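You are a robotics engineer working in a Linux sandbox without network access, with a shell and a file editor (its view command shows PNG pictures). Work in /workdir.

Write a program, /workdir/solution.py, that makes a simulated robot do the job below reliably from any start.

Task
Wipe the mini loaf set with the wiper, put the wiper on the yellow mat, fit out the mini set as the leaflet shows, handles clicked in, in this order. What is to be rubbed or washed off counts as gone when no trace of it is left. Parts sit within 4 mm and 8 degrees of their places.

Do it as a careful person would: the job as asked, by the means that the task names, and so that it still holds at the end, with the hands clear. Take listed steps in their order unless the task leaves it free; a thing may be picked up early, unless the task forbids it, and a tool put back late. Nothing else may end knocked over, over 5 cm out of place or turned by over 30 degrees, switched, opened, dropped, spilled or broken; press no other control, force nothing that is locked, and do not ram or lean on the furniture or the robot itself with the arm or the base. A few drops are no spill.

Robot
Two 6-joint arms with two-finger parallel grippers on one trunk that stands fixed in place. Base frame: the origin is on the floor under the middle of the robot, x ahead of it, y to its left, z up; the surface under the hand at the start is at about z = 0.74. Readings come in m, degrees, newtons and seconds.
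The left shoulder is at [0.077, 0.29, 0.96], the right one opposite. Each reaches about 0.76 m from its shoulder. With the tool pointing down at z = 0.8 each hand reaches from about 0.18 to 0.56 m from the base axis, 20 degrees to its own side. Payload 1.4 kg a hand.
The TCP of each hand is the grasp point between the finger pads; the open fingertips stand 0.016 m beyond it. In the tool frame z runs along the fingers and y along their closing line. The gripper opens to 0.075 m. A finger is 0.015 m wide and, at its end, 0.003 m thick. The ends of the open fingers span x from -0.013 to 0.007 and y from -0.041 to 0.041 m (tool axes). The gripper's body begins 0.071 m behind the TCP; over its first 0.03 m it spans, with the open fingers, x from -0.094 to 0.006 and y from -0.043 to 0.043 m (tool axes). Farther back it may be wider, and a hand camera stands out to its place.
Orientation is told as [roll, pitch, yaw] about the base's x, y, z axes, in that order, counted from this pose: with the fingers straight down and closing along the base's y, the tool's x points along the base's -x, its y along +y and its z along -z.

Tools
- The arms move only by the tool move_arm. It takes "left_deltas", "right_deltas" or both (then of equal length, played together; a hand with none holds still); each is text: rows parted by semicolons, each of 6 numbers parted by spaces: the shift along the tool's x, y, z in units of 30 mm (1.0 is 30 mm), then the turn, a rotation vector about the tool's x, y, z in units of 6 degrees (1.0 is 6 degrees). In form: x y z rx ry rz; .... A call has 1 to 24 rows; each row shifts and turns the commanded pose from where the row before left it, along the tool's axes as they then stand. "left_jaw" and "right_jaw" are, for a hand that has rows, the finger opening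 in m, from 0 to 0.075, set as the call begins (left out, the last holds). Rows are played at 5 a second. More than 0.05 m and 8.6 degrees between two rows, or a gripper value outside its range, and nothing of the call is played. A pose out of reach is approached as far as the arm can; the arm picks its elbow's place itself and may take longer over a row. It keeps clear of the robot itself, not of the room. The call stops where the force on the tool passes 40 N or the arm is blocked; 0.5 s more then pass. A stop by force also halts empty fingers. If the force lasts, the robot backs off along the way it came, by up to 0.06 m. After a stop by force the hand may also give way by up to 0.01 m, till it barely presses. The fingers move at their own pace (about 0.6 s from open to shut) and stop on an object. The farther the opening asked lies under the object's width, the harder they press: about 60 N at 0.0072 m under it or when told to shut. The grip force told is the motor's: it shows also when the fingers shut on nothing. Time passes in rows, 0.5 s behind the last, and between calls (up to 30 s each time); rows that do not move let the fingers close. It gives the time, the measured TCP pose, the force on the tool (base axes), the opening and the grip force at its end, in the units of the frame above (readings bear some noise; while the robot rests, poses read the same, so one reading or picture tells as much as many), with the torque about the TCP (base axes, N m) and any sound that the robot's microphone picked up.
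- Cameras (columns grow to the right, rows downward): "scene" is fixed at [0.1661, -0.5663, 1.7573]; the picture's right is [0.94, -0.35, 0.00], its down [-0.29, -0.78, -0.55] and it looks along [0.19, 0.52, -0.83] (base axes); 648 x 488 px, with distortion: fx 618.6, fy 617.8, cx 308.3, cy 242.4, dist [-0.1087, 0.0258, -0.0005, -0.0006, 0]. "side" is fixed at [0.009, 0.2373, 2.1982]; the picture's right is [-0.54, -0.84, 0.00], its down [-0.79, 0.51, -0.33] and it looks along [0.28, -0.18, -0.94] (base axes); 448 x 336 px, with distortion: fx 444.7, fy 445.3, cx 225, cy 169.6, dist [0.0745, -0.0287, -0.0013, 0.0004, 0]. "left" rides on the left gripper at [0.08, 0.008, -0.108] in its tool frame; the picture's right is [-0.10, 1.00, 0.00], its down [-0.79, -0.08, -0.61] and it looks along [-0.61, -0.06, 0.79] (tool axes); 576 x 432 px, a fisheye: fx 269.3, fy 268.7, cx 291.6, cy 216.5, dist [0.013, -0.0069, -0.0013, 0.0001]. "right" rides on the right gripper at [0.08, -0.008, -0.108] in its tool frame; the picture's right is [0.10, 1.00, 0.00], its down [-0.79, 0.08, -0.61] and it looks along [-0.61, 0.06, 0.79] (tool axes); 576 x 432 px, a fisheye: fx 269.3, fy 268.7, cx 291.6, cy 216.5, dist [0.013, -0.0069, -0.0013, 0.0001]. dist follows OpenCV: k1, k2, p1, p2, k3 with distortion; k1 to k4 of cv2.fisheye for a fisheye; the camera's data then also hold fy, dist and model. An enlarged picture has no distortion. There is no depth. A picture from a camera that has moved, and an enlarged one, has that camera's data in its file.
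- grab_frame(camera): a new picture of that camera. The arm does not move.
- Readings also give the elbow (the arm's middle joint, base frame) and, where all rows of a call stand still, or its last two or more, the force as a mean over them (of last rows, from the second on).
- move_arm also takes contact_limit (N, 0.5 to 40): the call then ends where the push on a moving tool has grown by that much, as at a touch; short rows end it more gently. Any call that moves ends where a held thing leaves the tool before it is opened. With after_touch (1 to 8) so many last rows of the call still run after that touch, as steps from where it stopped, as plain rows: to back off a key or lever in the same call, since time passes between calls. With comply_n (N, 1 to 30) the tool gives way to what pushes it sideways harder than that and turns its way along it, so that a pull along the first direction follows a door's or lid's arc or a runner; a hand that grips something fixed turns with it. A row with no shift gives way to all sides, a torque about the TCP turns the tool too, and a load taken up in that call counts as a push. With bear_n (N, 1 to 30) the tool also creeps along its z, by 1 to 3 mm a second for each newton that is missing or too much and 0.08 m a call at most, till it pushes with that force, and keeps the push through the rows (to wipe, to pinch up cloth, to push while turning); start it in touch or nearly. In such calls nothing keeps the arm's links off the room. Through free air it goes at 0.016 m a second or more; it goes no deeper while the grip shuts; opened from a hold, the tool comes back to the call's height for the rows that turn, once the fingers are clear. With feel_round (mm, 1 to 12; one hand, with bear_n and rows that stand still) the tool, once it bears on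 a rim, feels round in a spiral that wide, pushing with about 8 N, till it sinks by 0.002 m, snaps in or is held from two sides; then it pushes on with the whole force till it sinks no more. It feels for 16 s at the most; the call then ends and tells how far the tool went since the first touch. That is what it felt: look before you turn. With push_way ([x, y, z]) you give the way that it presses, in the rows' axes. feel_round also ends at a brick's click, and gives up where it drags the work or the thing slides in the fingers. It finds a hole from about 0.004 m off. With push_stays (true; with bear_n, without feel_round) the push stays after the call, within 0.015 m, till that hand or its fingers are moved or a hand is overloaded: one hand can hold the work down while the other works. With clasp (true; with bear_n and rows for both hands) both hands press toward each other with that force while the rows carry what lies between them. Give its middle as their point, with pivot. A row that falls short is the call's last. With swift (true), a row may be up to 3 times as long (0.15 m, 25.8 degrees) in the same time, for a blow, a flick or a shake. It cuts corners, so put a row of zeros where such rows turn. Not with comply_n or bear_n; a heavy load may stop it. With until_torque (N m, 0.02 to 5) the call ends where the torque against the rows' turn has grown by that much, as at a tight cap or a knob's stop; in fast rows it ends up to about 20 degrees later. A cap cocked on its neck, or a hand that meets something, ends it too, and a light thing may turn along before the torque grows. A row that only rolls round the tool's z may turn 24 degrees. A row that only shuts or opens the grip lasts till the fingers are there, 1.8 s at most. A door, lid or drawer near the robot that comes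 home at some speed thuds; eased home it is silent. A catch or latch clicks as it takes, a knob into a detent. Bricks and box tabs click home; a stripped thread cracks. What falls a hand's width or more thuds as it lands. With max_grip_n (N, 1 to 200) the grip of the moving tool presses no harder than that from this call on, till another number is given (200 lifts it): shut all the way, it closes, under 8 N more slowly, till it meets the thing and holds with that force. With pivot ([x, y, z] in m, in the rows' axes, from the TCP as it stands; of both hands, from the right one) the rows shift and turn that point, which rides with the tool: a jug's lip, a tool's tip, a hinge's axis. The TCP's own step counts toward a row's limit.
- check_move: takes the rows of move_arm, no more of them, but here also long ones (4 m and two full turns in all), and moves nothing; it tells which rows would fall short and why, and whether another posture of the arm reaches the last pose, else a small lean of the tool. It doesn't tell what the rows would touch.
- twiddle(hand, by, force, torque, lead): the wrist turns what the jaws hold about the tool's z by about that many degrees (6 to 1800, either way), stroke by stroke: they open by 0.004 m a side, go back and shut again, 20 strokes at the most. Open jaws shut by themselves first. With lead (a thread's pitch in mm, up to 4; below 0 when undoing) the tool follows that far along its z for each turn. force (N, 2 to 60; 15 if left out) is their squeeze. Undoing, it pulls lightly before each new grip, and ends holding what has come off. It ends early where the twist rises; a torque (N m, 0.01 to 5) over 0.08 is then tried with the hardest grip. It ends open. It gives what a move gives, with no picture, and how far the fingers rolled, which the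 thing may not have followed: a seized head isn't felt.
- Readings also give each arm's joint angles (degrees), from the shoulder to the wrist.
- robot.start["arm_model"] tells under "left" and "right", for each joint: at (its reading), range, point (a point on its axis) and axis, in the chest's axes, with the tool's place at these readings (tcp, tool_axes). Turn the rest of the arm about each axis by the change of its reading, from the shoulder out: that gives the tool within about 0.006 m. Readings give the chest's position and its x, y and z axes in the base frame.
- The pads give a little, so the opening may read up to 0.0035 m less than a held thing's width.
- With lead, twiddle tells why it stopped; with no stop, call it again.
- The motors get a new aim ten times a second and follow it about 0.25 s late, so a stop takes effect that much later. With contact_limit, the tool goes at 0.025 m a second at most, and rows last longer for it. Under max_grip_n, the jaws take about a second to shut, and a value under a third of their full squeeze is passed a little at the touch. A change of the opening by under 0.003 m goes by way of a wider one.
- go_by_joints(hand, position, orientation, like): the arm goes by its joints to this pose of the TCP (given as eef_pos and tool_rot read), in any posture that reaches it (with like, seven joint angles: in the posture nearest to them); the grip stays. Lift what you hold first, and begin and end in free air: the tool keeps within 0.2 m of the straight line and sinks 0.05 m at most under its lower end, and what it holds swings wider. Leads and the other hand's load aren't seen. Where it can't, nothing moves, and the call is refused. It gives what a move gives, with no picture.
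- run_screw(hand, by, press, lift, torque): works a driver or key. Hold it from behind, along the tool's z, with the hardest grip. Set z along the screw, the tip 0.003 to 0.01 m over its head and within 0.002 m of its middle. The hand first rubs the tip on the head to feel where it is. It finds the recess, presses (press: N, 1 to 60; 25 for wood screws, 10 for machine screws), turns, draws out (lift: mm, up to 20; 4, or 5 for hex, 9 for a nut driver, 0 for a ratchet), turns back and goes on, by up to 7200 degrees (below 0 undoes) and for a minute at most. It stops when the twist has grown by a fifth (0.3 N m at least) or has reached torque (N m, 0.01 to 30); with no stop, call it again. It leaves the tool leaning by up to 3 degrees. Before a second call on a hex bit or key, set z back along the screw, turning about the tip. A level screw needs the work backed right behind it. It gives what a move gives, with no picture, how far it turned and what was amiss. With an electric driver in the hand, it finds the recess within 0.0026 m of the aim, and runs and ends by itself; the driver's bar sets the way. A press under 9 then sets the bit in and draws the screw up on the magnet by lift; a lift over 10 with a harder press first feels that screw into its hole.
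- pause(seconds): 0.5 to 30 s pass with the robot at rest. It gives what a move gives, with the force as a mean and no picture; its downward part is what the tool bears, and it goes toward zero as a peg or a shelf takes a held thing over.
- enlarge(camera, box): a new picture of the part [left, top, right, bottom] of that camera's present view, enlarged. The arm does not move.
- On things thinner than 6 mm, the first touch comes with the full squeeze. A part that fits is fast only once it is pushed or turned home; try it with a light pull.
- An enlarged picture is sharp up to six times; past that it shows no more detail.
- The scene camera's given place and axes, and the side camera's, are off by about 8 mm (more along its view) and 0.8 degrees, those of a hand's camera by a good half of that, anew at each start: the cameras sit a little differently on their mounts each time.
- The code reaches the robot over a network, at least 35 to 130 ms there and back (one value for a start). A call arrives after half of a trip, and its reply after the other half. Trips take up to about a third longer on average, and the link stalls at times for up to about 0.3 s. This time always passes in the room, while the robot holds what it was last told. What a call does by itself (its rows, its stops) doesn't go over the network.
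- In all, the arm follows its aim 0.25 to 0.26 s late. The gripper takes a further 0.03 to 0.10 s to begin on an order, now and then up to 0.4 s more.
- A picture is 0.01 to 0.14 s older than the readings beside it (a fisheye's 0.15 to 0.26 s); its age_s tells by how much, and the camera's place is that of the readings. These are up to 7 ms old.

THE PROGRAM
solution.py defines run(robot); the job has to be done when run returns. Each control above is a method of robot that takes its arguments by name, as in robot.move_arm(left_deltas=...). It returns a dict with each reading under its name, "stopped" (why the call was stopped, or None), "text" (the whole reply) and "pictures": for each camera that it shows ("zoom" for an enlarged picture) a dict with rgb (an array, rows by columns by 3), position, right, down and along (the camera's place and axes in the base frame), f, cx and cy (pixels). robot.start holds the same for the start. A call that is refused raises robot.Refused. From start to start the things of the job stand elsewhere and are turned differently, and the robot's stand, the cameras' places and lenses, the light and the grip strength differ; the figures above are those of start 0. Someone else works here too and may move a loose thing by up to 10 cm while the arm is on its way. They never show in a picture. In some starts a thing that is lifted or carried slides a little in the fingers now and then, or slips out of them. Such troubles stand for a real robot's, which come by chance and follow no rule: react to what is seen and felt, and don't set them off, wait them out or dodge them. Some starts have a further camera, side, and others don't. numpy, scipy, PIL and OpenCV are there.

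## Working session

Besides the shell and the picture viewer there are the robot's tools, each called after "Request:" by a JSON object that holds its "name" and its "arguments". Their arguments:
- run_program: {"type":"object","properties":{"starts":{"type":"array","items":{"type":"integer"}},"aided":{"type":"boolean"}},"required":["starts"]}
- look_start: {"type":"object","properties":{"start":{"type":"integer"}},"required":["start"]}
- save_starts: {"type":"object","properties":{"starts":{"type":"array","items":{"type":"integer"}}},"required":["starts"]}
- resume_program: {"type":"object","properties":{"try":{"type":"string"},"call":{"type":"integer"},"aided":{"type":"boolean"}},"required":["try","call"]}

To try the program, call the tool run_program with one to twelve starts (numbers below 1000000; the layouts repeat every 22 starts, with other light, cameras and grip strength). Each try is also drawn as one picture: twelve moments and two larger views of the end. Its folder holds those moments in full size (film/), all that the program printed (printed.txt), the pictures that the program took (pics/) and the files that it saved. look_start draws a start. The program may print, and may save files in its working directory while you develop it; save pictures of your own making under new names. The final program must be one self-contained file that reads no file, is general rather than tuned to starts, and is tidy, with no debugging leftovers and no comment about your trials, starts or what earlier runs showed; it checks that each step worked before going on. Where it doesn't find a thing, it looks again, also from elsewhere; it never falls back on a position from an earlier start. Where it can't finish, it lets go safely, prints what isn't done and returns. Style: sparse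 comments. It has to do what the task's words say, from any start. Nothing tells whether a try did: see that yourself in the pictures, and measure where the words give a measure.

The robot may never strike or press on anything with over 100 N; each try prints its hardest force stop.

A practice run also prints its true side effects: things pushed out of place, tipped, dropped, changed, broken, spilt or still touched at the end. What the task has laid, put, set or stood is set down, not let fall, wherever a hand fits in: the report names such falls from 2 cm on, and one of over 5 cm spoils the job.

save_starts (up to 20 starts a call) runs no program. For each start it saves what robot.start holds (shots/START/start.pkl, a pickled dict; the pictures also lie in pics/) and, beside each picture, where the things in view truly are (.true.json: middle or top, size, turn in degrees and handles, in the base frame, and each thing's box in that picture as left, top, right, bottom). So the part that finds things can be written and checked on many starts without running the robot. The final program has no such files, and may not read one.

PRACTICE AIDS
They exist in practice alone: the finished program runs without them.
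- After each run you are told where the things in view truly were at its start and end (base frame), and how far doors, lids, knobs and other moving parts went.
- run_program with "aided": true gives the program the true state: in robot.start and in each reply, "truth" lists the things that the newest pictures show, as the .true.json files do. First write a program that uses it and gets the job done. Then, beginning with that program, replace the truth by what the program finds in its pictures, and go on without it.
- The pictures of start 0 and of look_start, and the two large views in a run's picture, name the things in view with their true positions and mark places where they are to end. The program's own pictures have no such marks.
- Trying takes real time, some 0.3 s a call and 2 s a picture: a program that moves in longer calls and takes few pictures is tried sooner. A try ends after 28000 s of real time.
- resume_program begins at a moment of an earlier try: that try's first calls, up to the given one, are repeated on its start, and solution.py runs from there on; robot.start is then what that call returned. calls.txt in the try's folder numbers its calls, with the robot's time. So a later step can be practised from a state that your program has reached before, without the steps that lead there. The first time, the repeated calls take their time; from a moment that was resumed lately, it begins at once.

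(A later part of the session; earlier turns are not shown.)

```bash
cd /workdir; cat src/h_hands.py
```

```text
# ---------------------------------------------------------------- moving things

STILL = np.eye(4)[None]
LIFT = offset(z=np.array([0, 22, 50]))
SLANTS = offset(z=9) @ offset(R=turn('y', np.array([0, -3, 3, -6, 6]))) @ offset(z=-9)
PARKING = {side: tool([0.16, 0.525 * side, 0.98], 66 * side, 5) for side in (-1, 1)}
UP = np.array([0.0, 0.0, 1.0])


class Place:
    """Poses for a thing in a holder's frame, the shifts on the way there, the slants at which it may be put there,
    how deep in mm it sinks into a slot or socket, and by how many degrees it may lean in it."""

    def __init__(self, holder, poses, steps=LIFT, slants=STILL, depth=0.0, play=4):
        self.holder, self.poses, self.steps, self.slants, self.depth, self.play = holder, poses, steps, slants, depth, play

    @property
    def origin(self):
        return np.eye(4) if self.holder is None else self.holder.pose

    def holds(self, thing):
        if thing.place is None or isinstance(thing.holder, Arm):
            return False
        misses = (gap(self.origin @ pose @ offset(z=12), thing.pose @ offset(z=12)) for pose in self.poses)
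        return any(mm < 3.6 and deg < self.play for mm, deg in misses)


class Route:
    """An arm and a grip that take a thing, slanted as given, to a pose of a place."""

    def __init__(self, cost, thing, arm=None, grips=None, grip=None, start=None, place=None, pose=None, end=None):
        self.cost, self.thing, self.arm, self.grips, self.grip = cost, thing, arm, grips, grip
        self.start, self.place, self.pose, self.end = start, place, pose, end
        self.source = thing.stance

    def at(self, x=0.0, y=0.0, z=0.0):
        """The tool's pose with the thing shifted by so many mm from its place."""
        return self.place.origin @ offset(x, y, z) @ self.pose @ self.end @ inv(self.thing.place)

    def miss(self):
        """The thing's shift from its place in mm."""
        return (inv(self.place.origin) @ self.thing.pose - self.pose)[:3, 3] / MM

    def engaged(self):
        """Whether a lid is on its rim or a handle in its sockets already."""
        return self.place.holder is not None and np.all(np.abs(self.miss()) < [150 if self.thing.kind is LID else 4, 4, 4])


class Hands(Cell):

    def travel(self, arm, goal, jaw=None):
        """Goes by the joints, with the shoulder raised as far as what lies between asks for."""
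        if not arm.held and jaw is None:
            jaw = arm.width
        if goal is not PARKING[arm.side]:
            self.park(*(other for other in self.arms if other is not arm))
        room, (centres, radii) = self.room(), hand_balls(max(arm.width, jaw or 0))
        if arm.held:
            load = apply(arm.held.place, np.r_[arm.held.shape.P[::4], arm.held.shape.corners().reshape(-1, 3)])
            centres, radii = np.r_[centres, load], np.r_[radii, np.zeros(len(load))]
        a, b, t = arm.meant, arm.angles(goal)[0], np.linspace(0, 1, 41)[:, None]
        ways = []
        for lift in np.radians([0, 3, 6, 10, 15, 22]):
            wait = min(0.12, lift)
            way = a + (b - a) * np.clip((t - wait) / (1 - 2 * wait), 0, 1)
            way[:, 1:2] -= lift * np.minimum(1, np.minimum(t, 1 - t) / 0.2)
            poses = arm.placed(way)
            clear = room.clearance(apply(poses, centres), radii)
            need = np.min([clear[i] + 0.25 * norm(poses[:, :3, 3] - poses[i, :3, 3], axis=1) / MM for i in (0, -1)], 0)
            ways.append((min(0, (clear - np.minimum(need, 22) + 2).min()), way, poses))
            if ways[-1][0] == 0:
                break
        _, way, poses = max(ways, key=lambda found: found[0])
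        note('travel', arm.name, 'lifts', [round(float(w[0])) for w in ways], goal[:3, 3] * 1000)  # dev
        rows = np.cumsum([0] + [max(*np.divide(gap(A, B), (36, 7.2)), 1e-6) for A, B in zip(poses, poses[1:])])
        share = np.linspace(0, 1, int(rows[-1] * 1.1) + 3)[1:]
        share -= 0.08 / np.pi * np.sin(2 * np.pi * share)
        path = np.transpose([np.interp(share * rows[-1], rows, joint) for joint in way.T])
        if arm.adrift and room.clearance(apply(arm.pose, centres), radii) > 20:
            arm.regain()
        for _ in range(3):
            if arm.play(path, jaw=jaw):
                break
            self.check(arm)
            path = path[norm(path - arm.q, axis=1).argmin():]
        self.check(arm)

    def park(self, *arms):
        for arm in arms:
            if not arm.parked:
                self.travel(arm, PARKING[arm.side])
                arm.parked = True

    def check(self, arm):
        """Raises Astray where the fingers have nothing between them any more."""
        if arm.held and (arm.width < 0.4 * arm.grip_width or 'left the tool' in arm.heard):
            note('SLIPPED', arm.held.name, arm.width, arm.held.pose[:3, 3] * 1000)  # dev
            raise Astray(arm.held)

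    def overlooks(self, points, count, *own):
        """Brings a hand's camera over points, which may be a thing's own, each time to another spot; yields its arm."""
        points, room = points[np.linspace(0, len(points) - 1, 24).astype(int)], self.room()
        x, y, z = grid((-150, -110, -75, -40, 0), (-70, -35, 0, 35, 70), (150, 185, 220))
        spots, costs, poses = points.mean(0) + np.c_[x, y, z] * MM, [], []
        turns = tips(0, 0, 0, *grid(np.arange(-90, 91, 18), (-5, 3, 12, 22, 32)))[:, :3, :3]
        for arm in self.arms:
            T = frame(spots[:, None], turns) @ frame(-arm.eye[:3, 3])
            cost = room.strain(arm, T, 0.075, 10) + 1.5 * np.abs(arm.angles(T)[0] - arm.meant).max(-1) + arm.parked
            fine = np.isfinite(cost)
            P = apply(inv(T[fine] @ arm.eye), points)
            behind = hidden(P.reshape(-1, 3), apply(inv(arm.eye), gripper_faces(0.075))).reshape(P.shape[:2])
            cost[fine] += 60 * (behind | ~arm.lens.in_sight(P, 12)).mean(1)
            costs.append(cost)
            poses.append(T)
        blocked = np.array([hidden(points - spot, self.cover(frame(spot), *own)).mean() for spot in spots])
        costs = np.array(costs) + (60 * blocked + ((x + 50) / 60) ** 2 + (y / 45) ** 2)[:, None]
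        for _ in range(count):
            a, s, t = np.unravel_index(costs.argmin(), costs.shape)
            if not np.isfinite(costs.min()):
                return
            note('overlook', self.arms[a].name, '%.1f' % costs.min(), x[s], y[s], z[s], round(yaw_of(poses[a][s, t] @ HALF_TURN)))  # dev
            self.travel(self.arms[a], poses[a][s, t], 0.075)
            yield self.arms[a]
            costs[:, norm(spots[:, :2] - spots[s, :2], axis=1) < 0.068] += 30

    def lookouts(self, near=None):
        """Pictures from one place after the other, each with the area worth searching."""
        self.park(*self.arms)
        for camera in self.fixed:
            yield self.picture(camera), BENCH
        spots = np.transpose(grid((0.38, 0.58), (-0.32, -0.1, 0.12, 0.34)))
        for x, y in sorted(spots, key=lambda spot: 0 if near is None else norm(spot - near[:2])):
            arm = self.left if y > 0 else self.right
            self.travel(arm, tool([0.16 + 0.6 * x, y, 0.9], -20 * arm.side * (abs(y) < 0.2), 50 * x - 19), 0.075)
            view = self.picture(arm)
            if self.set.place is not None:
                self.see(view, self.set)
            yield view, around((x, y), 0.2)

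    def find(self, things, near=None):
        for view, area in self.lookouts(near):
            for kind in dict.fromkeys(thing.kind for thing in things):
                lost = [thing for thing in things if thing.kind is kind and thing.place is None]
                if lost and (kind is SET or self.set.place is not None):
                    self.search(view, lost, area)
            if self.mat is None and self.set.place is not None:
                self.search_mat(view)
            if self.mat and all(thing.place is not None for thing in things):
                return True
        return False

    def free_seats(self, kind):
        return [seat for seat in self.seats[kind] if not any(seat.holds(thing) for thing in self.known() if thing.kind is kind)]

    def drop(self, thing):
        """Gives a thing up for lost, and takes the hand that held it away."""
        arm = thing.holder
        self.lose(thing)
        if isinstance(arm, Arm):
            arm.line(arm.pose, free=False, jaw=arm.grip_width + 0.02)
            arm.line(backed(arm.pose, 60))

    def scene(self):
        self.park(*self.arms)
        view = self.picture(self.fixed[0])
        self.see(view, self.set)
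        view.camera = view.eye.camera
        return view

    def trace(self, thing, last):
        """Poses that a thing may have come to from its last one, the likeliest first."""
        kind, change, found = thing.kind, changes(self.before, self.scene()), []
        for spot in self.leads(change, apply(last, kind.shape.P.mean(0))):
            views = []
            for arm in self.overlooks(level_grid(around(spot, 0.05), spot[2], 0.02).reshape(-1, 3), 3):
                views.append(self.picture(arm))
                self.see(views[-1], self.set)
                views[-1].camera = arm.camera
            keep_case(self, thing, last, spot, change, views)  # dev
            guesses = [(0.2 * (seat.depth > 0), seat.origin @ seat.poses[0]) for seat in self.free_seats(kind)] + [(0, last)]
            guesses = [(favour, T) for favour, T in guesses if norm((T[:3, 3] - spot)[:2]) < 0.1]
            for favour, T in guesses + [(0, T) for T in landings(views, change, kind, last, spot, self.room())]:
                score, new, T = self.weigh(views, change, kind, T)
                note('trace', spot * 1000, '%.2f %.2f %.1f' % (score, new, favour), mmdeg(inv(flat(0, 0)) @ T).round(1))  # dev
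                if score > kind.least - 0.1:
                    found.append((score + 0.4 * new + favour, T))
        return [T for _, T in sorted(found, key=lambda pair: -pair[0])]

    def recover(self, thing):
        """Finds a thing again that has slipped, has been moved or has missed its place."""
        last = thing.pose
        self.drop(thing)
        seats = self.free_seats(thing.kind)
        for T in self.trace(thing, last)[:3]:
            self.put(thing, T, carried(spread(1.5, 1.5), frame(thing.shape.P.mean(0))))
            if any(self.look(arm, thing) for arm in self.overlooks(thing.points(), 2, thing)):
                break
            self.lose(thing)
        if thing.place is None and not self.find([thing], last[:3, 3]):
            raise Stuck('a %s is nowhere to be seen' % thing.name)
        thing.traced = True
        for seat in seats:
            if seat.holds(thing):
                self.put(thing, inv(seat.origin) @ thing.pose, spread(0.7, 0.7), seat.holder)
        note('RECOVERED', thing.name, thing.holder and thing.holder.name, mmdeg(inv(flat(0, 0)) @ thing.pose))  # dev

    def toil(self, arm, thing, place, room):
        """The cost of each grip at each pose of a place, and the slant that goes with it."""
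        ways, costs = place.origin @ place.steps @ (place.poses[:, None] @ place.slants)[:, :, None], []
        for grips in thing.kind.grips:
            poses = ways @ grips.poses[:, None, None, None]
            if thing.kind is HANDLE:
                poses = np.concatenate([poses, backed(poses[..., :1, :, :], np.array([[20], [45]]))], -3)
            costs.append(room.strain(arm, poses, grips.opening).max(-1) + grips.cost[:, None, None] / 2)
        cost = np.concatenate(costs) + (np.degrees(np.arccos(place.slants[:, 2, 2])) / 3) ** 2
        return cost.min(-1), cost.argmin(-1)

    def plan(self, thing, goal, stands=()):
        """The best route to the goal, or the first of two that lead there by way of a stand."""
        room, grips = self.room(thing), [(grips, pose) for grips in thing.kind.grips for pose in grips.poses]
        here = Place(None, thing.stance[None], LIFT, SLANTS if thing.slotted else STILL)
        out, into = ([self.toil(arm, thing, place, room) for arm in self.arms] for place in (here, goal))
        take, bring = (np.array([cost.min(1) for cost, _ in ends]) for ends in (out, into))
        best = Route(np.inf, thing)
        for place in (goal, *stands):
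            there = into if place is goal else [self.toil(arm, thing, place, room) for arm in self.arms]
            costs = np.array([cost for cost, _ in there])
            total = take[..., None] + costs
            if place is not goal:
                detour = norm((place.origin @ place.poses - thing.pose)[:, :2, 3], axis=1)
                total += 6 + (bring[..., None] + costs).min((0, 1)) + detour
            if total.size and total.min() < best.cost:
                a, g, p = np.unravel_index(total.argmin(), total.shape)
                best = Route(total.min(), thing, self.arms[a], *grips[g], here.slants[out[a][1][g, 0]],
                             place, place.poses[p], place.slants[there[a][1][g, p]])
            if not np.isfinite(take).any():
                break
        return best

    def on_bench(self, thing, poses):
        """Whether a thing at these poses keeps to the ground that the job's things took up at the start."""
        P = apply(poses, thing.shape.corners().reshape(-1, 3))
        return (P[..., :2] @ self.bounds[:, :2].T + self.bounds[:, 2]).max((1, 2)) < 0.02

    def stands(self, thing):
        """Places where a thing can be put down to be gripped anew."""
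        if thing.kind is DIVIDER or thing.kind is HANDLE and thing.holder:
            return self.free_seats(thing.kind)
        coarse = thing.kind is HANDLE
        poses = flat(*grid(np.arange(0.3, 0.62, 0.03)[coarse:4 if coarse else None], np.arange(-0.2, 0.5, 0.045),
                           np.arange(-180, 180, 90 if coarse else 22.5))) @ thing.kind.rest
        poses = poses[self.on_bench(thing, poses)]
        poses = poses[Room(self.known(thing), 0).clearance(apply(poses, thing.shape.P[::3])) > 14]
        return [Place(None, poses, LIFT[::2])] + coarse * self.free_seats(thing.kind)

    def grasp(self, route):
        """Closes the fingers on a thing; False where it stands so differently that the route has to be planned anew."""
        arm, thing, grips = route.arm, route.thing, route.grips
        self.travel(arm, backed(thing.stance @ route.start @ route.grip, 45), grips.opening)
        if thing.holder is None:
            self.doubt(thing, carried(spread([4, 4, 0.4], [0.5, 0.5, 2]), frame(R=thing.pose[:3, :3].T)))
        if not self.look(arm, thing, *{thing.holder} - {None, self.set}) and not thing.traced:
            raise Astray(thing)
        if np.any(np.greater(gap(route.source, thing.stance), (14, 8))):
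            return False
        route.source, thing.traced = thing.stance, False
        pose = thing.stance @ route.start @ route.grip
        arm.reach(backed(pose, 20), 3)
        arm.reach(pose, 1.8)
        note('grip at', mmdeg(inv(pose) @ arm.pose), arm.force)  # dev
        if grips.sink:
            arm.line(backed(pose, -grips.sink), free=False)
        arm.jaws(0, max_grip_n=grips.newtons)
        note('shut', thing.name, arm.width, mmdeg(inv(pose) @ arm.pose))  # dev
        if not max(0.4 * grips.width, grips.width - 0.01) < arm.width < grips.width + 0.003:
            arm.jaws(grips.opening)
            arm.line(backed(pose, 50))
            raise Astray(thing)
        # the pads square the thing up; it keeps only its shift and turn in their plane
        slip, seated = untwist(inv(arm.pose) @ thing.pose @ route.grip) * [1, 0, 1, 0, 1, 0], thing.holder is not None
        self.put(thing, twist(slip) @ inv(route.grip), spread(0.1, 0.1), arm)
        self.doubt_grip(thing, 1)
        arm.grip_width, arm.heard = grips.width, ''
        if seated and thing.kind is HANDLE:
            # leaning legs would jam in their holes
            route.source = upright(route.source @ offset(z=7)) @ offset(z=-7)
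            arm.line(route.source @ inv(thing.place), step=6, free=False)
        return True

    def carry(self, route, goal):
        """Lifts the thing, takes it to a pose of the tool and looks how it sits in the fingers there."""
        arm = route.arm
        start = arm.placed(arm.meant)
        for z, step in ((22, 8), (50, 15)):
            arm.line(raised(start, z), step=step)
            self.check(arm)
        self.travel(arm, goal)
        self.look_held(arm)

    def doubt_grip(self, thing, mm):
        """Allows for sliding and turning between the pads, and for rolling where the thing is round."""
        self.doubt(thing, carried(spread([mm, 0.15, mm], [0.3, 1.3 * mm, 0.3]), inv(thing.place) @ offset(z=10)))
        if thing.kind is HANDLE:
            self.doubt(thing, carried(spread(0, [1.3 * mm, 0, 0]), offset(z=BAR_Z)))

    def look_held(self, arm):
        for mm in (1, 6):
            self.doubt_grip(arm.held, mm)
            seen = self.look(arm, arm.held)
            self.check(arm)
            if seen:
                return

    def release(self, route, cov):
        """Lets the thing go at its place and draws the hand up."""
        arm = route.arm
        arm.line(arm.pose, step=8, free=False)
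        arm.jaws(route.grips.opening)
        self.put(route.thing, route.pose, cov, route.place.holder)
        arm.line(backed(arm.pose, 20), backed(arm.pose, 48), step=12)

    def inspect(self, arm, thing):
        """Looks at a thing that was put down; what lies in a tin shows only from above."""
        if (thing.holder is not self.set or thing.kind in (LID, HANDLE)) and self.look(arm, thing):
            return
        if not any(self.look(other, thing) for other in self.overlooks(thing.points(), 2, thing)):
            raise Astray(thing)

    def drag(self, lid, newtons):
        """Draws a lid within reach, with two fingertips pressed on its top; False where there is no way."""
        room, opening, shares = self.room(lid), 0.05, (0, 0.33, 0.67, 1)
        x, yaw, lean = grid((-20, 10, 35, 60), np.arange(-180, 180, 15), (20, 30, 38, 45))
        touches = tips(x, 0, 9.4 + 6 * np.sin(np.radians(lean)), yaw, lean)
        touches = touches[(np.abs(apply(touches, [[0, 0.03, 0.016], [0, -0.03, 0.016]])[..., 0]) < 0.075).all(1)]
        dx, dy, spin = grid(np.arange(-300, 0, 30), np.arange(-90, 91, 30), (-30, 0, 30))
        ways = offset(np.outer(dx, shares), np.outer(dy, shares)) @ upright(lid.pose) @ offset(R=turn('z', np.outer(spin, shares)))
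        clear = Room(self.known(lid), 0).clearance(apply(ways, lid.shape.P[::3]))
        fine = (clear[:, 1:] > np.minimum(clear[:, :1], 12) - 1).all(1) & self.on_bench(lid, ways[:, -1])
        if not fine.any():
            return False
        ways, effort, found = ways[fine], (np.hypot(dx, dy) / 60 + np.abs(spin) / 30)[fine], []
        for arm in self.arms:
            after = self.toil(arm, lid, Place(None, ways[:, -1], LIFT[::2]), room)[0].min(0)
            cost = room.strain(arm, ways @ touches[:, None, None], opening).max(-1) + 3 * after + effort
            cost += norm(touches[:, :2, 3], axis=1)[:, None] / 0.04
            t, w = np.unravel_index(cost.argmin(), cost.shape)
            found.append((cost[t, w], arm, touches[t], ways[w]))
        cost, arm, touch, way = min(found, key=lambda entry: entry[0])
        note('DRAG', arm.name, cost, apply(touch, [0, 0, 0.016]) * 1000, 180 - tilt_of(touch), way[0, :2, 3] * 1000, way[-1, :2, 3] * 1000, yaw_of(way[0]), yaw_of(way[-1]))  # dev
        if not np.isfinite(cost):
            return False
        self.travel(arm, raised(way[0] @ touch, 45), opening)
        self.doubt(lid, spread([4, 4, 0], [0, 0, 2]))
        if not self.look(arm, lid):
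            raise Astray(lid)
        if gap(way[0], lid.pose)[0] < 12:
            arm.line(raised(way[0] @ touch, 4), step=12)
            for share in (0.3, 1):
                arm.line(way[0] @ touch, step=4, free=False, force=-share * newtons * UP)
            note('drag press', arm.force, (arm.pose - way[0] @ touch)[:3, 3] * 1000)  # dev
            start, pull = arm.pose, unit(way[-1, :3, 3] - way[0, :3, 3])
            arm.line(*way[1:] @ touch, step=10, free=False, force=newtons * (0.3 * pull - UP))
            note('dragged', arm.force, (arm.pose - way[-1] @ touch)[:3, 3] * 1000)  # dev
            moved = arm.pose @ inv(start) @ way[0]
            self.put(lid, flat(*moved[:2, 3], yaw_of(moved)), spread([8, 8, 0.3], [0.1, 0.1, 5]))
            arm.line(arm.pose, free=False)
            arm.line(raised(arm.pose, 60))
            self.inspect(arm, lid)
        return True
```

```bash
cd /workdir; cat src/j_job.py src/k_run.py src/i_wipe.py
```

```text
# ---------------------------------------------------------------- fitting out

FLOOR_Z, LID_Z, NOSE = TIN_Z + 6, 50.0, 84.5
RACK_DEPTH, SLOT_DEPTH, SOCKET_DEPTH = 14.0, 17.8, 22.0
CREEP = 0.7  # the fingertips creep outward as they press down
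IN_SET = spread([1.2, 1.2, 0.7], [0.8, 0.8, 1.2])
IN_SLOT = {DIVIDER: spread([0.8, 0.8, 0.4], [0.4, 4, 1.2]), HANDLE: spread([0.7, 0.7, 0.3], [4, 0.3, 1])}


def both_ways(T):
    return np.array([T, T @ HALF_TURN])


def rises(*mm):
    return offset(z=np.array(mm))


class Job(Wiper):

    def survey(self):
        things = [self.set, *self.floors, self.rack, *self.lids]
        self.rack.shape = loaded_rack_shape()
        if not self.find(things):
            missing = {thing.name for thing in things if thing.place is None} or {'mat'}
            raise Stuck('not found: ' + ', '.join(missing))
        # what a far camera has shown is only a first idea
        for thing in things:
            self.doubt(thing, spread([12, 12, 0], [0, 0, 2.5]) if thing is self.set else spread([4, 4, 0], [0, 0, 1]))
        for floor in self.floors:
            if Room([self.mat], 0).clearance(floor.points()) < 6:
                self.doubt(floor, spread([1, 1, 2], [2.5, 1.5, 0]))
        for arm in self.arms:
            middle = self.set.pose[1, 3] / 2
            for x, y, z, yaw, lean, jaw in ((0.4, 0.12, 0.92, -15, 10, 0.075), (0.48, 0.04, 0.88, -80, 25, 0.03)):
                self.travel(arm, tool([x, middle + y * arm.side, z], yaw * arm.side, lean), jaw)
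                view = self.picture(arm)
                self.see_fingers(view)
                for thing in things:
                    if view.in_sight(apply(inv(arm.camera), thing.points())).mean() > 0.4:
                        self.see(view, thing)
        self.rack.shape = RACK.shape
        for thing, place in zip(self.dividers + self.handles, np.r_[SLOTS, HOLES]):
            self.put(thing, place, IN_SLOT[thing.kind], self.rack)
        corners = [apply(thing.pose, thing.shape.corners()).reshape(-1, 3) for thing in (self.mat, *things[1:])]
        self.bounds = ConvexHull(np.concatenate(corners)[:, :2]).equations

    def lower(self, route, *heights, x=0.0, y=0.0):
        for z in heights:
            route.arm.line(route.at(x, y, z), step=9)
            note('lower', route.thing.name, z, route.miss(), route.arm.force)  # dev
            self.check(route.arm)

    def press(self, route, z, x=0.0, y=0.0, newtons=0.0):
        """Aims below what the thing may meet, and tells how high it stays."""
        route.arm.line(route.at(x, y, z), step=5, free=False, force=-newtons * UP)
        note('press', route.thing.name, z, newtons, route.miss(), route.arm.force)  # dev
        self.check(route.arm)
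        return route.miss()[2]

    def enter(self, route):
        """Brings a divider into its slot or a handle into its sockets, trying round the place until it goes in."""
        arm, thing, depth = route.arm, route.thing, route.place.depth
        shifts = [(0, 0), (0, 0), (1.6, 0), (-1.6, 0), (0, 2), (0, -2), (3, 0), (-3, 0)]
        self.carry(route, route.at(z=depth + (35 if thing.kind is DIVIDER else 25)))
        for x, y in shifts:
            if thing.kind is DIVIDER:
                self.lower(route, depth + 15, x=x, y=y)
            arm.reach(route.at(x, y, depth + 8), 1.5, 2)
            self.check(arm)
            self.doubt_grip(thing, 0.7)
            view = self.picture(arm, np.r_[thing.points(), thing.points() - 0.014 * UP])
            self.see(view, thing)
            self.see(view, route.place.holder)
            self.lower(route, depth + 4, depth + 1.5, x=x, y=y)
            if self.press(route, depth - 12, x, y) < depth - 5:
                self.press(route, -2, x / 2, y / 2)
                return True
        return False

    def set_down(self, route):
        """Puts a thing on the table, into a tin, a slot or the rack; False where it is still held."""
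        if route.place.depth:
            if not self.enter(route):
                return False
        else:
            self.carry(route, route.at(z=62 if route.place.holder else 25))
            self.lower(route, *(25, 8) if route.place.holder else (6,), x=-CREEP)
            self.press(route, -4, -CREEP)
        self.release(route, IN_SLOT[route.thing.kind] if route.place.depth else IN_SET if route.place.holder else ON_TABLE)
        return True

    def put_back(self, route):
        place = Place(None, route.source[None])
        for seat in self.free_seats(route.thing.kind):
            if gap(seat.origin @ seat.poses[0], route.source)[0] < 8:
                place = seat
        route.place, route.end = place, route.start
        route.pose = min(place.poses, key=lambda pose: gap(place.origin @ pose, route.source)[1])
        if not self.set_down(route):
            self.release(route, IN_SLOT[route.thing.kind])

    def slide_lid(self, route):
        """Hooks the lid's nose, which has no lips, over the rim from one side, and pushes the lid home from there."""
        arm, lid = route.arm, route.thing

        def nose(x, y, z, dip=2.0, roll=0.0):
            slant = turn('x', roll) @ turn('y', dip)
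            return route.place.origin @ route.pose @ offset(x, y, z, slant) @ offset(-NOSE) @ inv(lid.place)

        def nose_at():
            self.check(arm)
            note('nose', mmdeg(inv(route.place.origin @ route.pose) @ lid.pose @ offset(NOSE)), arm.force)  # dev
            return apply(inv(route.place.origin @ route.pose) @ lid.pose, [NOSE * MM, 0, 0]) / MM

        def hook(x, side):
            arm.line(nose(x, 3.5 * side, 22, roll=-5 * side))
            arm.reach(nose(x, 3.5 * side, 14, roll=-5 * side), 2)
            nose_at()  # dev
            arm.line(nose(x, 3.5 * side, 0, roll=-5 * side), step=4, free=False)
            nose_at()  # dev
            arm.line(nose(x, -6 * side, -1, roll=-5 * side), nose(x, -4 * side, -4), nose(x, 0, -5), step=3, free=False)
            self.look_held(arm)
            if abs(nose_at()[2]) < 3.5:
                arm.line(nose(-55, 0, -5, 1.5), nose(-40, 0, -4, 1), step=6, free=False)
                if nose_at()[0] > -52:
                    return True
            arm.line(nose(x - 8, 0, 0), nose(x - 8, 0, 18), step=6, free=False)
            self.look_held(arm)
            return False

        if not route.engaged():
            self.carry(route, nose(-74, 0, 24))
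            if not any(hook(x, side) for x, side in ((-74, 1), (-74, -1), (-76, 1), (-71, -1), (-72, 1))):
                return False
        ahead = nose_at()[0]
        way = [nose(x, 0, z, dip) for x, z, dip in ((-20, -3, 0.5), (30, -2, 0)) if x > ahead]
        arm.line(*way, nose(NOSE + 8, 0, 0, 0), step=10, free=False)
        for beyond in (16, 26):
            if nose_at()[0] < NOSE - 1.5:
                arm.line(nose(NOSE + beyond, 0, 0, 0), step=6, free=False)
        self.release(route, IN_SET)
        self.doubt(self.set, SET_PLAY)
        return True

    def click_handle(self, route):
        arm = route.arm
        if not route.engaged() and not self.enter(route):
            return False
        for newtons in (3, 6, 9, 13, 18, 24):
            if 'snap' in arm.heard or self.press(route, -2, newtons=newtons) < -12:
                break
        if 'snap' not in arm.heard and route.miss()[2] < -12:
            arm.line(arm.pose, free=False)
            return False
        self.release(route, IN_SET)
        # one that stays put under the hardest push without a sound had clicked in before
        route.thing.clicked = arm.heard.rfind('snap') >= arm.heard.rfind('pop')
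        return True

    def choose(self, things, goal):
        routes = [self.plan(thing, goal) for thing in things]
        route = min(routes, key=lambda route: route.cost)
        if route.cost > 6 and not (route.arm and route.engaged()):
            routes = [self.plan(thing, goal, self.stands(thing)) for thing in things]
            route = min(routes, key=lambda route: route.cost)
        note_route(route, routes, goal)  # dev
        return route

    def fit(self, things, goal, insert):
        """Brings one of the things to the goal and sees to it that it sits there."""
        self.before = self.scene()
        for attempt in range(14):
            things = [thing for thing in things if not thing.done]
            for thing in things:
                if goal.holds(thing) and (thing.clicked or thing.kind is not HANDLE):
                    note('SITS', thing.name, min((mmdeg(inv(goal.origin @ T) @ thing.pose) for T in goal.poses), key=norm))  # dev
                    thing.done = True
                    return
            try:
                route = self.choose(things, goal)
                if route.cost > 14 and route.thing.kind is LID:
                    if self.drag(min(things, key=lambda lid: lid.pose[0, 3]), min(9 + 4 * attempt, 20)):
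                        continue
                if not route.arm:
                    break
                if self.grasp(route):
                    self.route = route; checkpoint(self, 'grasped')  # dev
                    things = [route.thing]
                    if not (insert if route.place is goal else self.set_down)(route):
                        self.put_back(route)
                    self.inspect(route.arm, route.thing)
            except Astray as astray:
                self.recover(astray.thing)
        raise Stuck('a %s does not go to its place' % things[0].name)

    def fit_all(self, things, goals, spare, insert):
        self.seats[things[0].kind] = goals + spare
        for goal in goals:
            if not any(thing.done and goal.holds(thing) for thing in things):
                self.fit(things, goal, insert)

    def fit_floors(self):
        tilts = np.array([0, -3, 3, -6, 6])
        slants = offset(z=70 * np.sin(np.radians(np.abs(tilts))), R=turn('y', tilts))
        tins = [Place(self.set, both_ways(offset(0, tin, TIN_Z)), rises(0, 25, 62), slants) for tin in TINS]
        self.fit_all(self.floors, tins, [], self.set_down)

    def fit_dividers(self):
        floors = sorted((floor.place for floor in self.floors), key=lambda T: -T[1, 3])
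        slots = [Place(self.set, both_ways(flat(*T[:2, 3], yaw_of(T), FLOOR_Z * MM)), rises(0, 22, 53), SLANTS, SLOT_DEPTH, 10)
                 for T in floors]
        rack = [Place(self.rack, both_ways(T), LIFT, SLANTS, RACK_DEPTH, 10) for T in SLOTS]
        self.fit_all(self.dividers, slots, rack, self.set_down)

    def fit_lids(self):
        way = offset(np.array([0, 0, -85, -154]), 0, np.array([48, 0, 0, 25]))
        self.fit_all(self.lids, [Place(self.set, offset(0, tin, LID_Z)[None], way) for tin in TINS], [], self.slide_lid)

    def fit_handles(self):
        ends = [Place(self.set, both_ways(offset(0, y, SOCKET_Z - SOCKET_DEPTH)), rises(0, 22, 48), depth=SOCKET_DEPTH)
                for y in (SOCKET_Y, -SOCKET_Y)]
        rack = [Place(self.rack, both_ways(T), depth=RACK_DEPTH, play=10) for T in HOLES]
        self.fit_all(self.handles, ends, rack, self.click_handle)

    def review(self):
        """Looks at what shows of the finished work, and mends what has come out of place."""
        shown = sorted(self.lids + self.handles, key=lambda thing: thing.pose[1, 3])
        for unseen in (shown[:3], shown[3:]):
            for thing in unseen:
                self.doubt(thing, IN_SET)
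            for arm in self.overlooks(np.concatenate([thing.points() for thing in unseen]), 2, *unseen):
                view = self.picture(arm)
                self.see(view, self.set)
                unseen = [thing for thing in unseen if not self.see(view, thing)]
                if not unseen:
                    break
            for thing in unseen:
                self.recover(thing)
        for thing in shown:
            thing.done = any(seat.holder is self.set and seat.holds(thing) for seat in self.seats[thing.kind])
        note('REVIEW', [thing.done for thing in self.lids + self.handles])  # dev
        self.fit_lids()
        self.fit_handles()
        self.stow_cloth()

    def withdraw(self):
        for arm in self.arms:
            if arm.held:
                arm.jaws(0.075)
                self.drop(arm.held)
        self.park(*self.arms)


def run(robot):
    job = Job(robot)
    steps = [('finding the things', job.survey), ('wiping, and the wiper on the mat', job.wipe),
             ('the false floors', job.fit_floors), ('the dividers', job.fit_dividers), ('the lids', job.fit_lids),
             ('the handles', job.fit_handles), ('the last check', job.review)]
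    try:
        while steps:
            steps[0][1]()
            steps.pop(0)
    except (Stuck, robot.Refused) as reason:
        print('Stopped: %s. Not done: %s.' % (reason, '; '.join(name for name, _ in steps)))
    job.withdraw()


# ---------------------------------------------------------------- wiping

TINS = (PITCH, 0.0, -PITCH)
ACROSS = [1, 0, -1, 0, 1, 0, -1]
LANES = [(1, 0), (0, 0), (-1, 0), (-1, 1), (0, 1), *[(1, j) for j in ACROSS], (0, -1), *[(-1, -j) for j in ACROSS], (0, 0)]
CLOTH_OPENING, CLOTH_WIDTH = 0.06, 0.002
SET_PLAY = spread([1.2, 1.2, 0], [0, 0, 0.3])


def blots(rgb):
    """How much darker each cell of a tin's floor is than its surroundings, less the shading along the walls."""
    light = cv2.GaussianBlur(np.log(rgb.astype(np.float32).mean(2) + 10), (0, 0), 1.4)
    for size in ((1, 41), (41, 1)):
        light = light - ndimage.median_filter(light, size, mode='mirror')
    return -light


class Wiper(Hands):

    def strokes(self, arm, tin):
        """Tool poses with the fingertips on the middle, the sides and the corners of a tin's floor, and their cost."""
        yaw, lean, roll, share = grid((-20, -10, 0, 10, 20), np.arange(0, 37, 4), np.arange(-18, 19, 3), (1, 0.88, 0.75))
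        room, poses, total = self.room(), {}, 0.0
        for i, j in set(LANES):
            x, y = 60 * i * share, 18 * j * share
            T = self.set.pose @ tips(x, tin + y, TIN_Z + 7, yaw, lean, roll)
            cost = (room.strain(arm, T, 0.003, -3) + 40 * (1 - share) + (yaw / 15) ** 2
                    + ((lean - 18 - 15 * i) / 10) ** 2 + ((roll - 9 * j) / 8) ** 2)
            best = cost.argmin()
            poses[i, j], total = raised(T[best], -7), total + cost[best]
        return poses, total

    def reaching(self, arm, middle, height):
        """The best pose with the open fingertips at a height and near a point, and its cost."""
        shifts = np.array([0, -12, 12, -24, 24, -38, 38])
        x, y, yaw, lean = grid(shifts, shifts, np.arange(-90, 91, 15), (8, 18, 28, 36, 43, 49))
        T, room = tips(middle[0] / MM + x, middle[1] / MM + y, TABLE / MM + height, yaw, lean), self.room(self.mat)
        cost = sum(room.strain(arm, raised(T, z), CLOTH_OPENING) for z in (6, 60)) / 2
        cost += (yaw / 45) ** 2 + ((lean - 15) / 20) ** 2 + np.hypot(x, y) / 8
        return cost.min(), T[cost.argmin()]

    def find_cloth(self):
        for view, _ in self.lookouts():
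            cells = self.cloth_cells(view)
            if cells is not None:
                return cells
        raise Stuck('the wiper is nowhere to be seen')

    def take_cloth(self, arm, cells):
        """Pinches the cloth up by its middle; False where that fails or is too far for this arm."""
        for _ in range(3):
            cost, pose = self.reaching(arm, cells.mean(0), 4)
            note('pinch', arm.name, cost, cells.mean(0) * 1000, len(cells), pose[:3, 3] * 1000, yaw_of(pose @ HALF_TURN), 180 - tilt_of(pose))  # dev
            if not np.isfinite(cost):
                return False
            self.travel(arm, raised(pose, 75), 0.075)
            view = self.picture(arm)
            self.see(view, self.set)
            near = self.cloth_cells(view)
            note('cloth near', None if near is None else (near.mean(0) * 1000, len(near)), view=view)  # dev
            if near is None:
                return False
            if norm(near.mean(0) - cells.mean(0)) < 0.025:
                arm.line(raised(pose, 10), jaw=CLOTH_OPENING)
                arm.line(raised(pose, -8), step=6, free=False)
                arm.send([arm.command] * 4, 0)
                arm.line(raised(pose, 30), raised(pose, 110))
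                note('pinched', arm.width)  # dev
                arm.grip_width, arm.heard = CLOTH_WIDTH, ''
                self.put(self.cloth, np.eye(4), ON_TABLE, arm)
                self.check(arm)
                return True
            cells = near
        return False

    def lay_cloth(self, arm, shift=(0, 0, 0)):
        """Lays the cloth on the mat, as near to a point shifted from its middle as the arm gets."""
        pose = self.reaching(arm, self.mat.pose[:3, 3] + shift, 16)[1]
        note('lay', arm.name, pose[:3, 3] * 1000, yaw_of(pose @ HALF_TURN), 180 - tilt_of(pose))  # dev
        self.travel(arm, raised(pose, 90))
        arm.line(pose)
        self.check(arm)
        arm.send([arm.command] * 3, CLOTH_OPENING)
        self.lose(self.cloth)
        arm.line(raised(pose, 80), jaw=0.075)

    def move_cloth(self, cells, shift=(0, 0, 0)):
        """Takes the cloth to the mat with the arm that does it best."""
        arm = min(self.arms, key=lambda arm: self.reaching(arm, cells.mean(0), 4)[0] + min(20, self.reaching(arm, self.mat.pose[:3, 3], 16)[0]))
        try:
            if self.take_cloth(arm, cells):
                self.lay_cloth(arm, shift)
        except Astray:
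            self.drop(self.cloth)

    def scrub(self, arm, tin):
        poses = self.strokes(arm, tin)[0]
        self.travel(arm, raised(poses[0, 0], 115))
        arm.line(raised(poses[0, 0], 4))
        for way in (1, -1):
            self.check(arm)
            goals = [raised(offset(*self.set.pose[:3, :2] @ [12 * i, 14 * j * way]) @ poses[i, j * way], -9) for i, j in LANES]
            arm.line(*goals, step=14, free=False)
            note('wiped', arm.force, arm.width)  # dev
            self.doubt(self.set, SET_PLAY)
        self.check(arm)
        arm.line(raised(poses[0, 0], 30), raised(poses[0, 0], 125))

    def scrub_all(self, tins):
        """Each tin is scrubbed by the arm that reaches it best; the right one leaves the cloth where the left gets it."""
        arms = {tin: min(self.arms, key=lambda arm: self.strokes(arm, tin)[1]) for tin in tins}
        note('wipers', [arm.name for arm in arms.values()])  # dev
        handover = (-0.025, 0.04, 0) if self.mat.pose[1, 3] < -0.24 else (0, 0, 0)
        for _ in range(8):
            arm, cells = self.right if self.right in arms.values() else self.left, self.find_cloth()
            if self.reaching(arm, cells.mean(0), 4)[0] > 14 and self.share_on_mat(cells) < 0.5:
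                self.move_cloth(cells, handover)
                continue
            try:
                if self.take_cloth(arm, cells):
                    for tin in [tin for tin in arms if arms[tin] is arm]:
                        self.scrub(arm, tin)
                        del arms[tin]
                    self.lay_cloth(arm, handover if arms else (0, 0, 0))
                elif arm is self.left:
                    self.move_cloth(self.find_cloth(), handover)
            except Astray:
                self.drop(self.cloth)
                checkpoint(self, 'cloth astray')  # dev
            if not arms:
                return
        raise Stuck('the wiper cannot be held')

    def share_on_mat(self, cells):
        return (np.abs(apply(inv(self.mat.pose), cells)[:, :2]) < self.mat.shape.halves[0, :2]).all(1).mean()

    def stow_cloth(self):
        for needed in (0.92, 0.92, 0.8, 0.7, 0.6):
            cells = self.find_cloth()
            note('on mat', self.share_on_mat(cells), cells.mean(0) * 1000, len(cells))  # dev
            if self.share_on_mat(cells) > needed:
                return
            self.move_cloth(cells)
        raise Stuck('the wiper does not stay on the mat')

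    def stained(self, tin):
        def floor(inset, cell):
            area = np.array([inset - TIN_X, TIN_X - inset, tin + inset - TIN_Y, tin + TIN_Y - inset])
            return apply(self.set.pose, level_grid(area * MM, TIN_Z * MM, cell * MM))

        for arm in self.overlooks(floor(1, 10.7).reshape(-1, 3), 2):
            view = self.picture(arm)
            self.see_fingers(view)
            self.see(view, self.set)
            view = self.picture(arm, floor(0, 5).reshape(-1, 3))
            self.see(view, self.set)
            dark = blots(view.colours(apply(inv(arm.camera), floor(5, 0.5)))[0])
            cv2.imwrite('tin%03d_%d.png' % (DEV['calls'], tin), view.colours(apply(inv(arm.camera), floor(-5, 0.5)))[0][::-1, :, ::-1])  # dev
            note('stain', tin, '%.3f' % dark.max(), (dark > 0.02).sum(), (dark > 0.03).sum())  # dev
            if (dark > 0.03).sum() < 25:
                return False
        return True

    def wipe(self):
        dirty = TINS
        for _ in range(3):
            self.scrub_all(dirty)
            self.stow_cloth()
            dirty = [tin for tin in dirty if self.stained(tin)]
            if not dirty:
                return
        print('Dark traces still show in %d of the tins after three wipes.' % len(dirty))
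```

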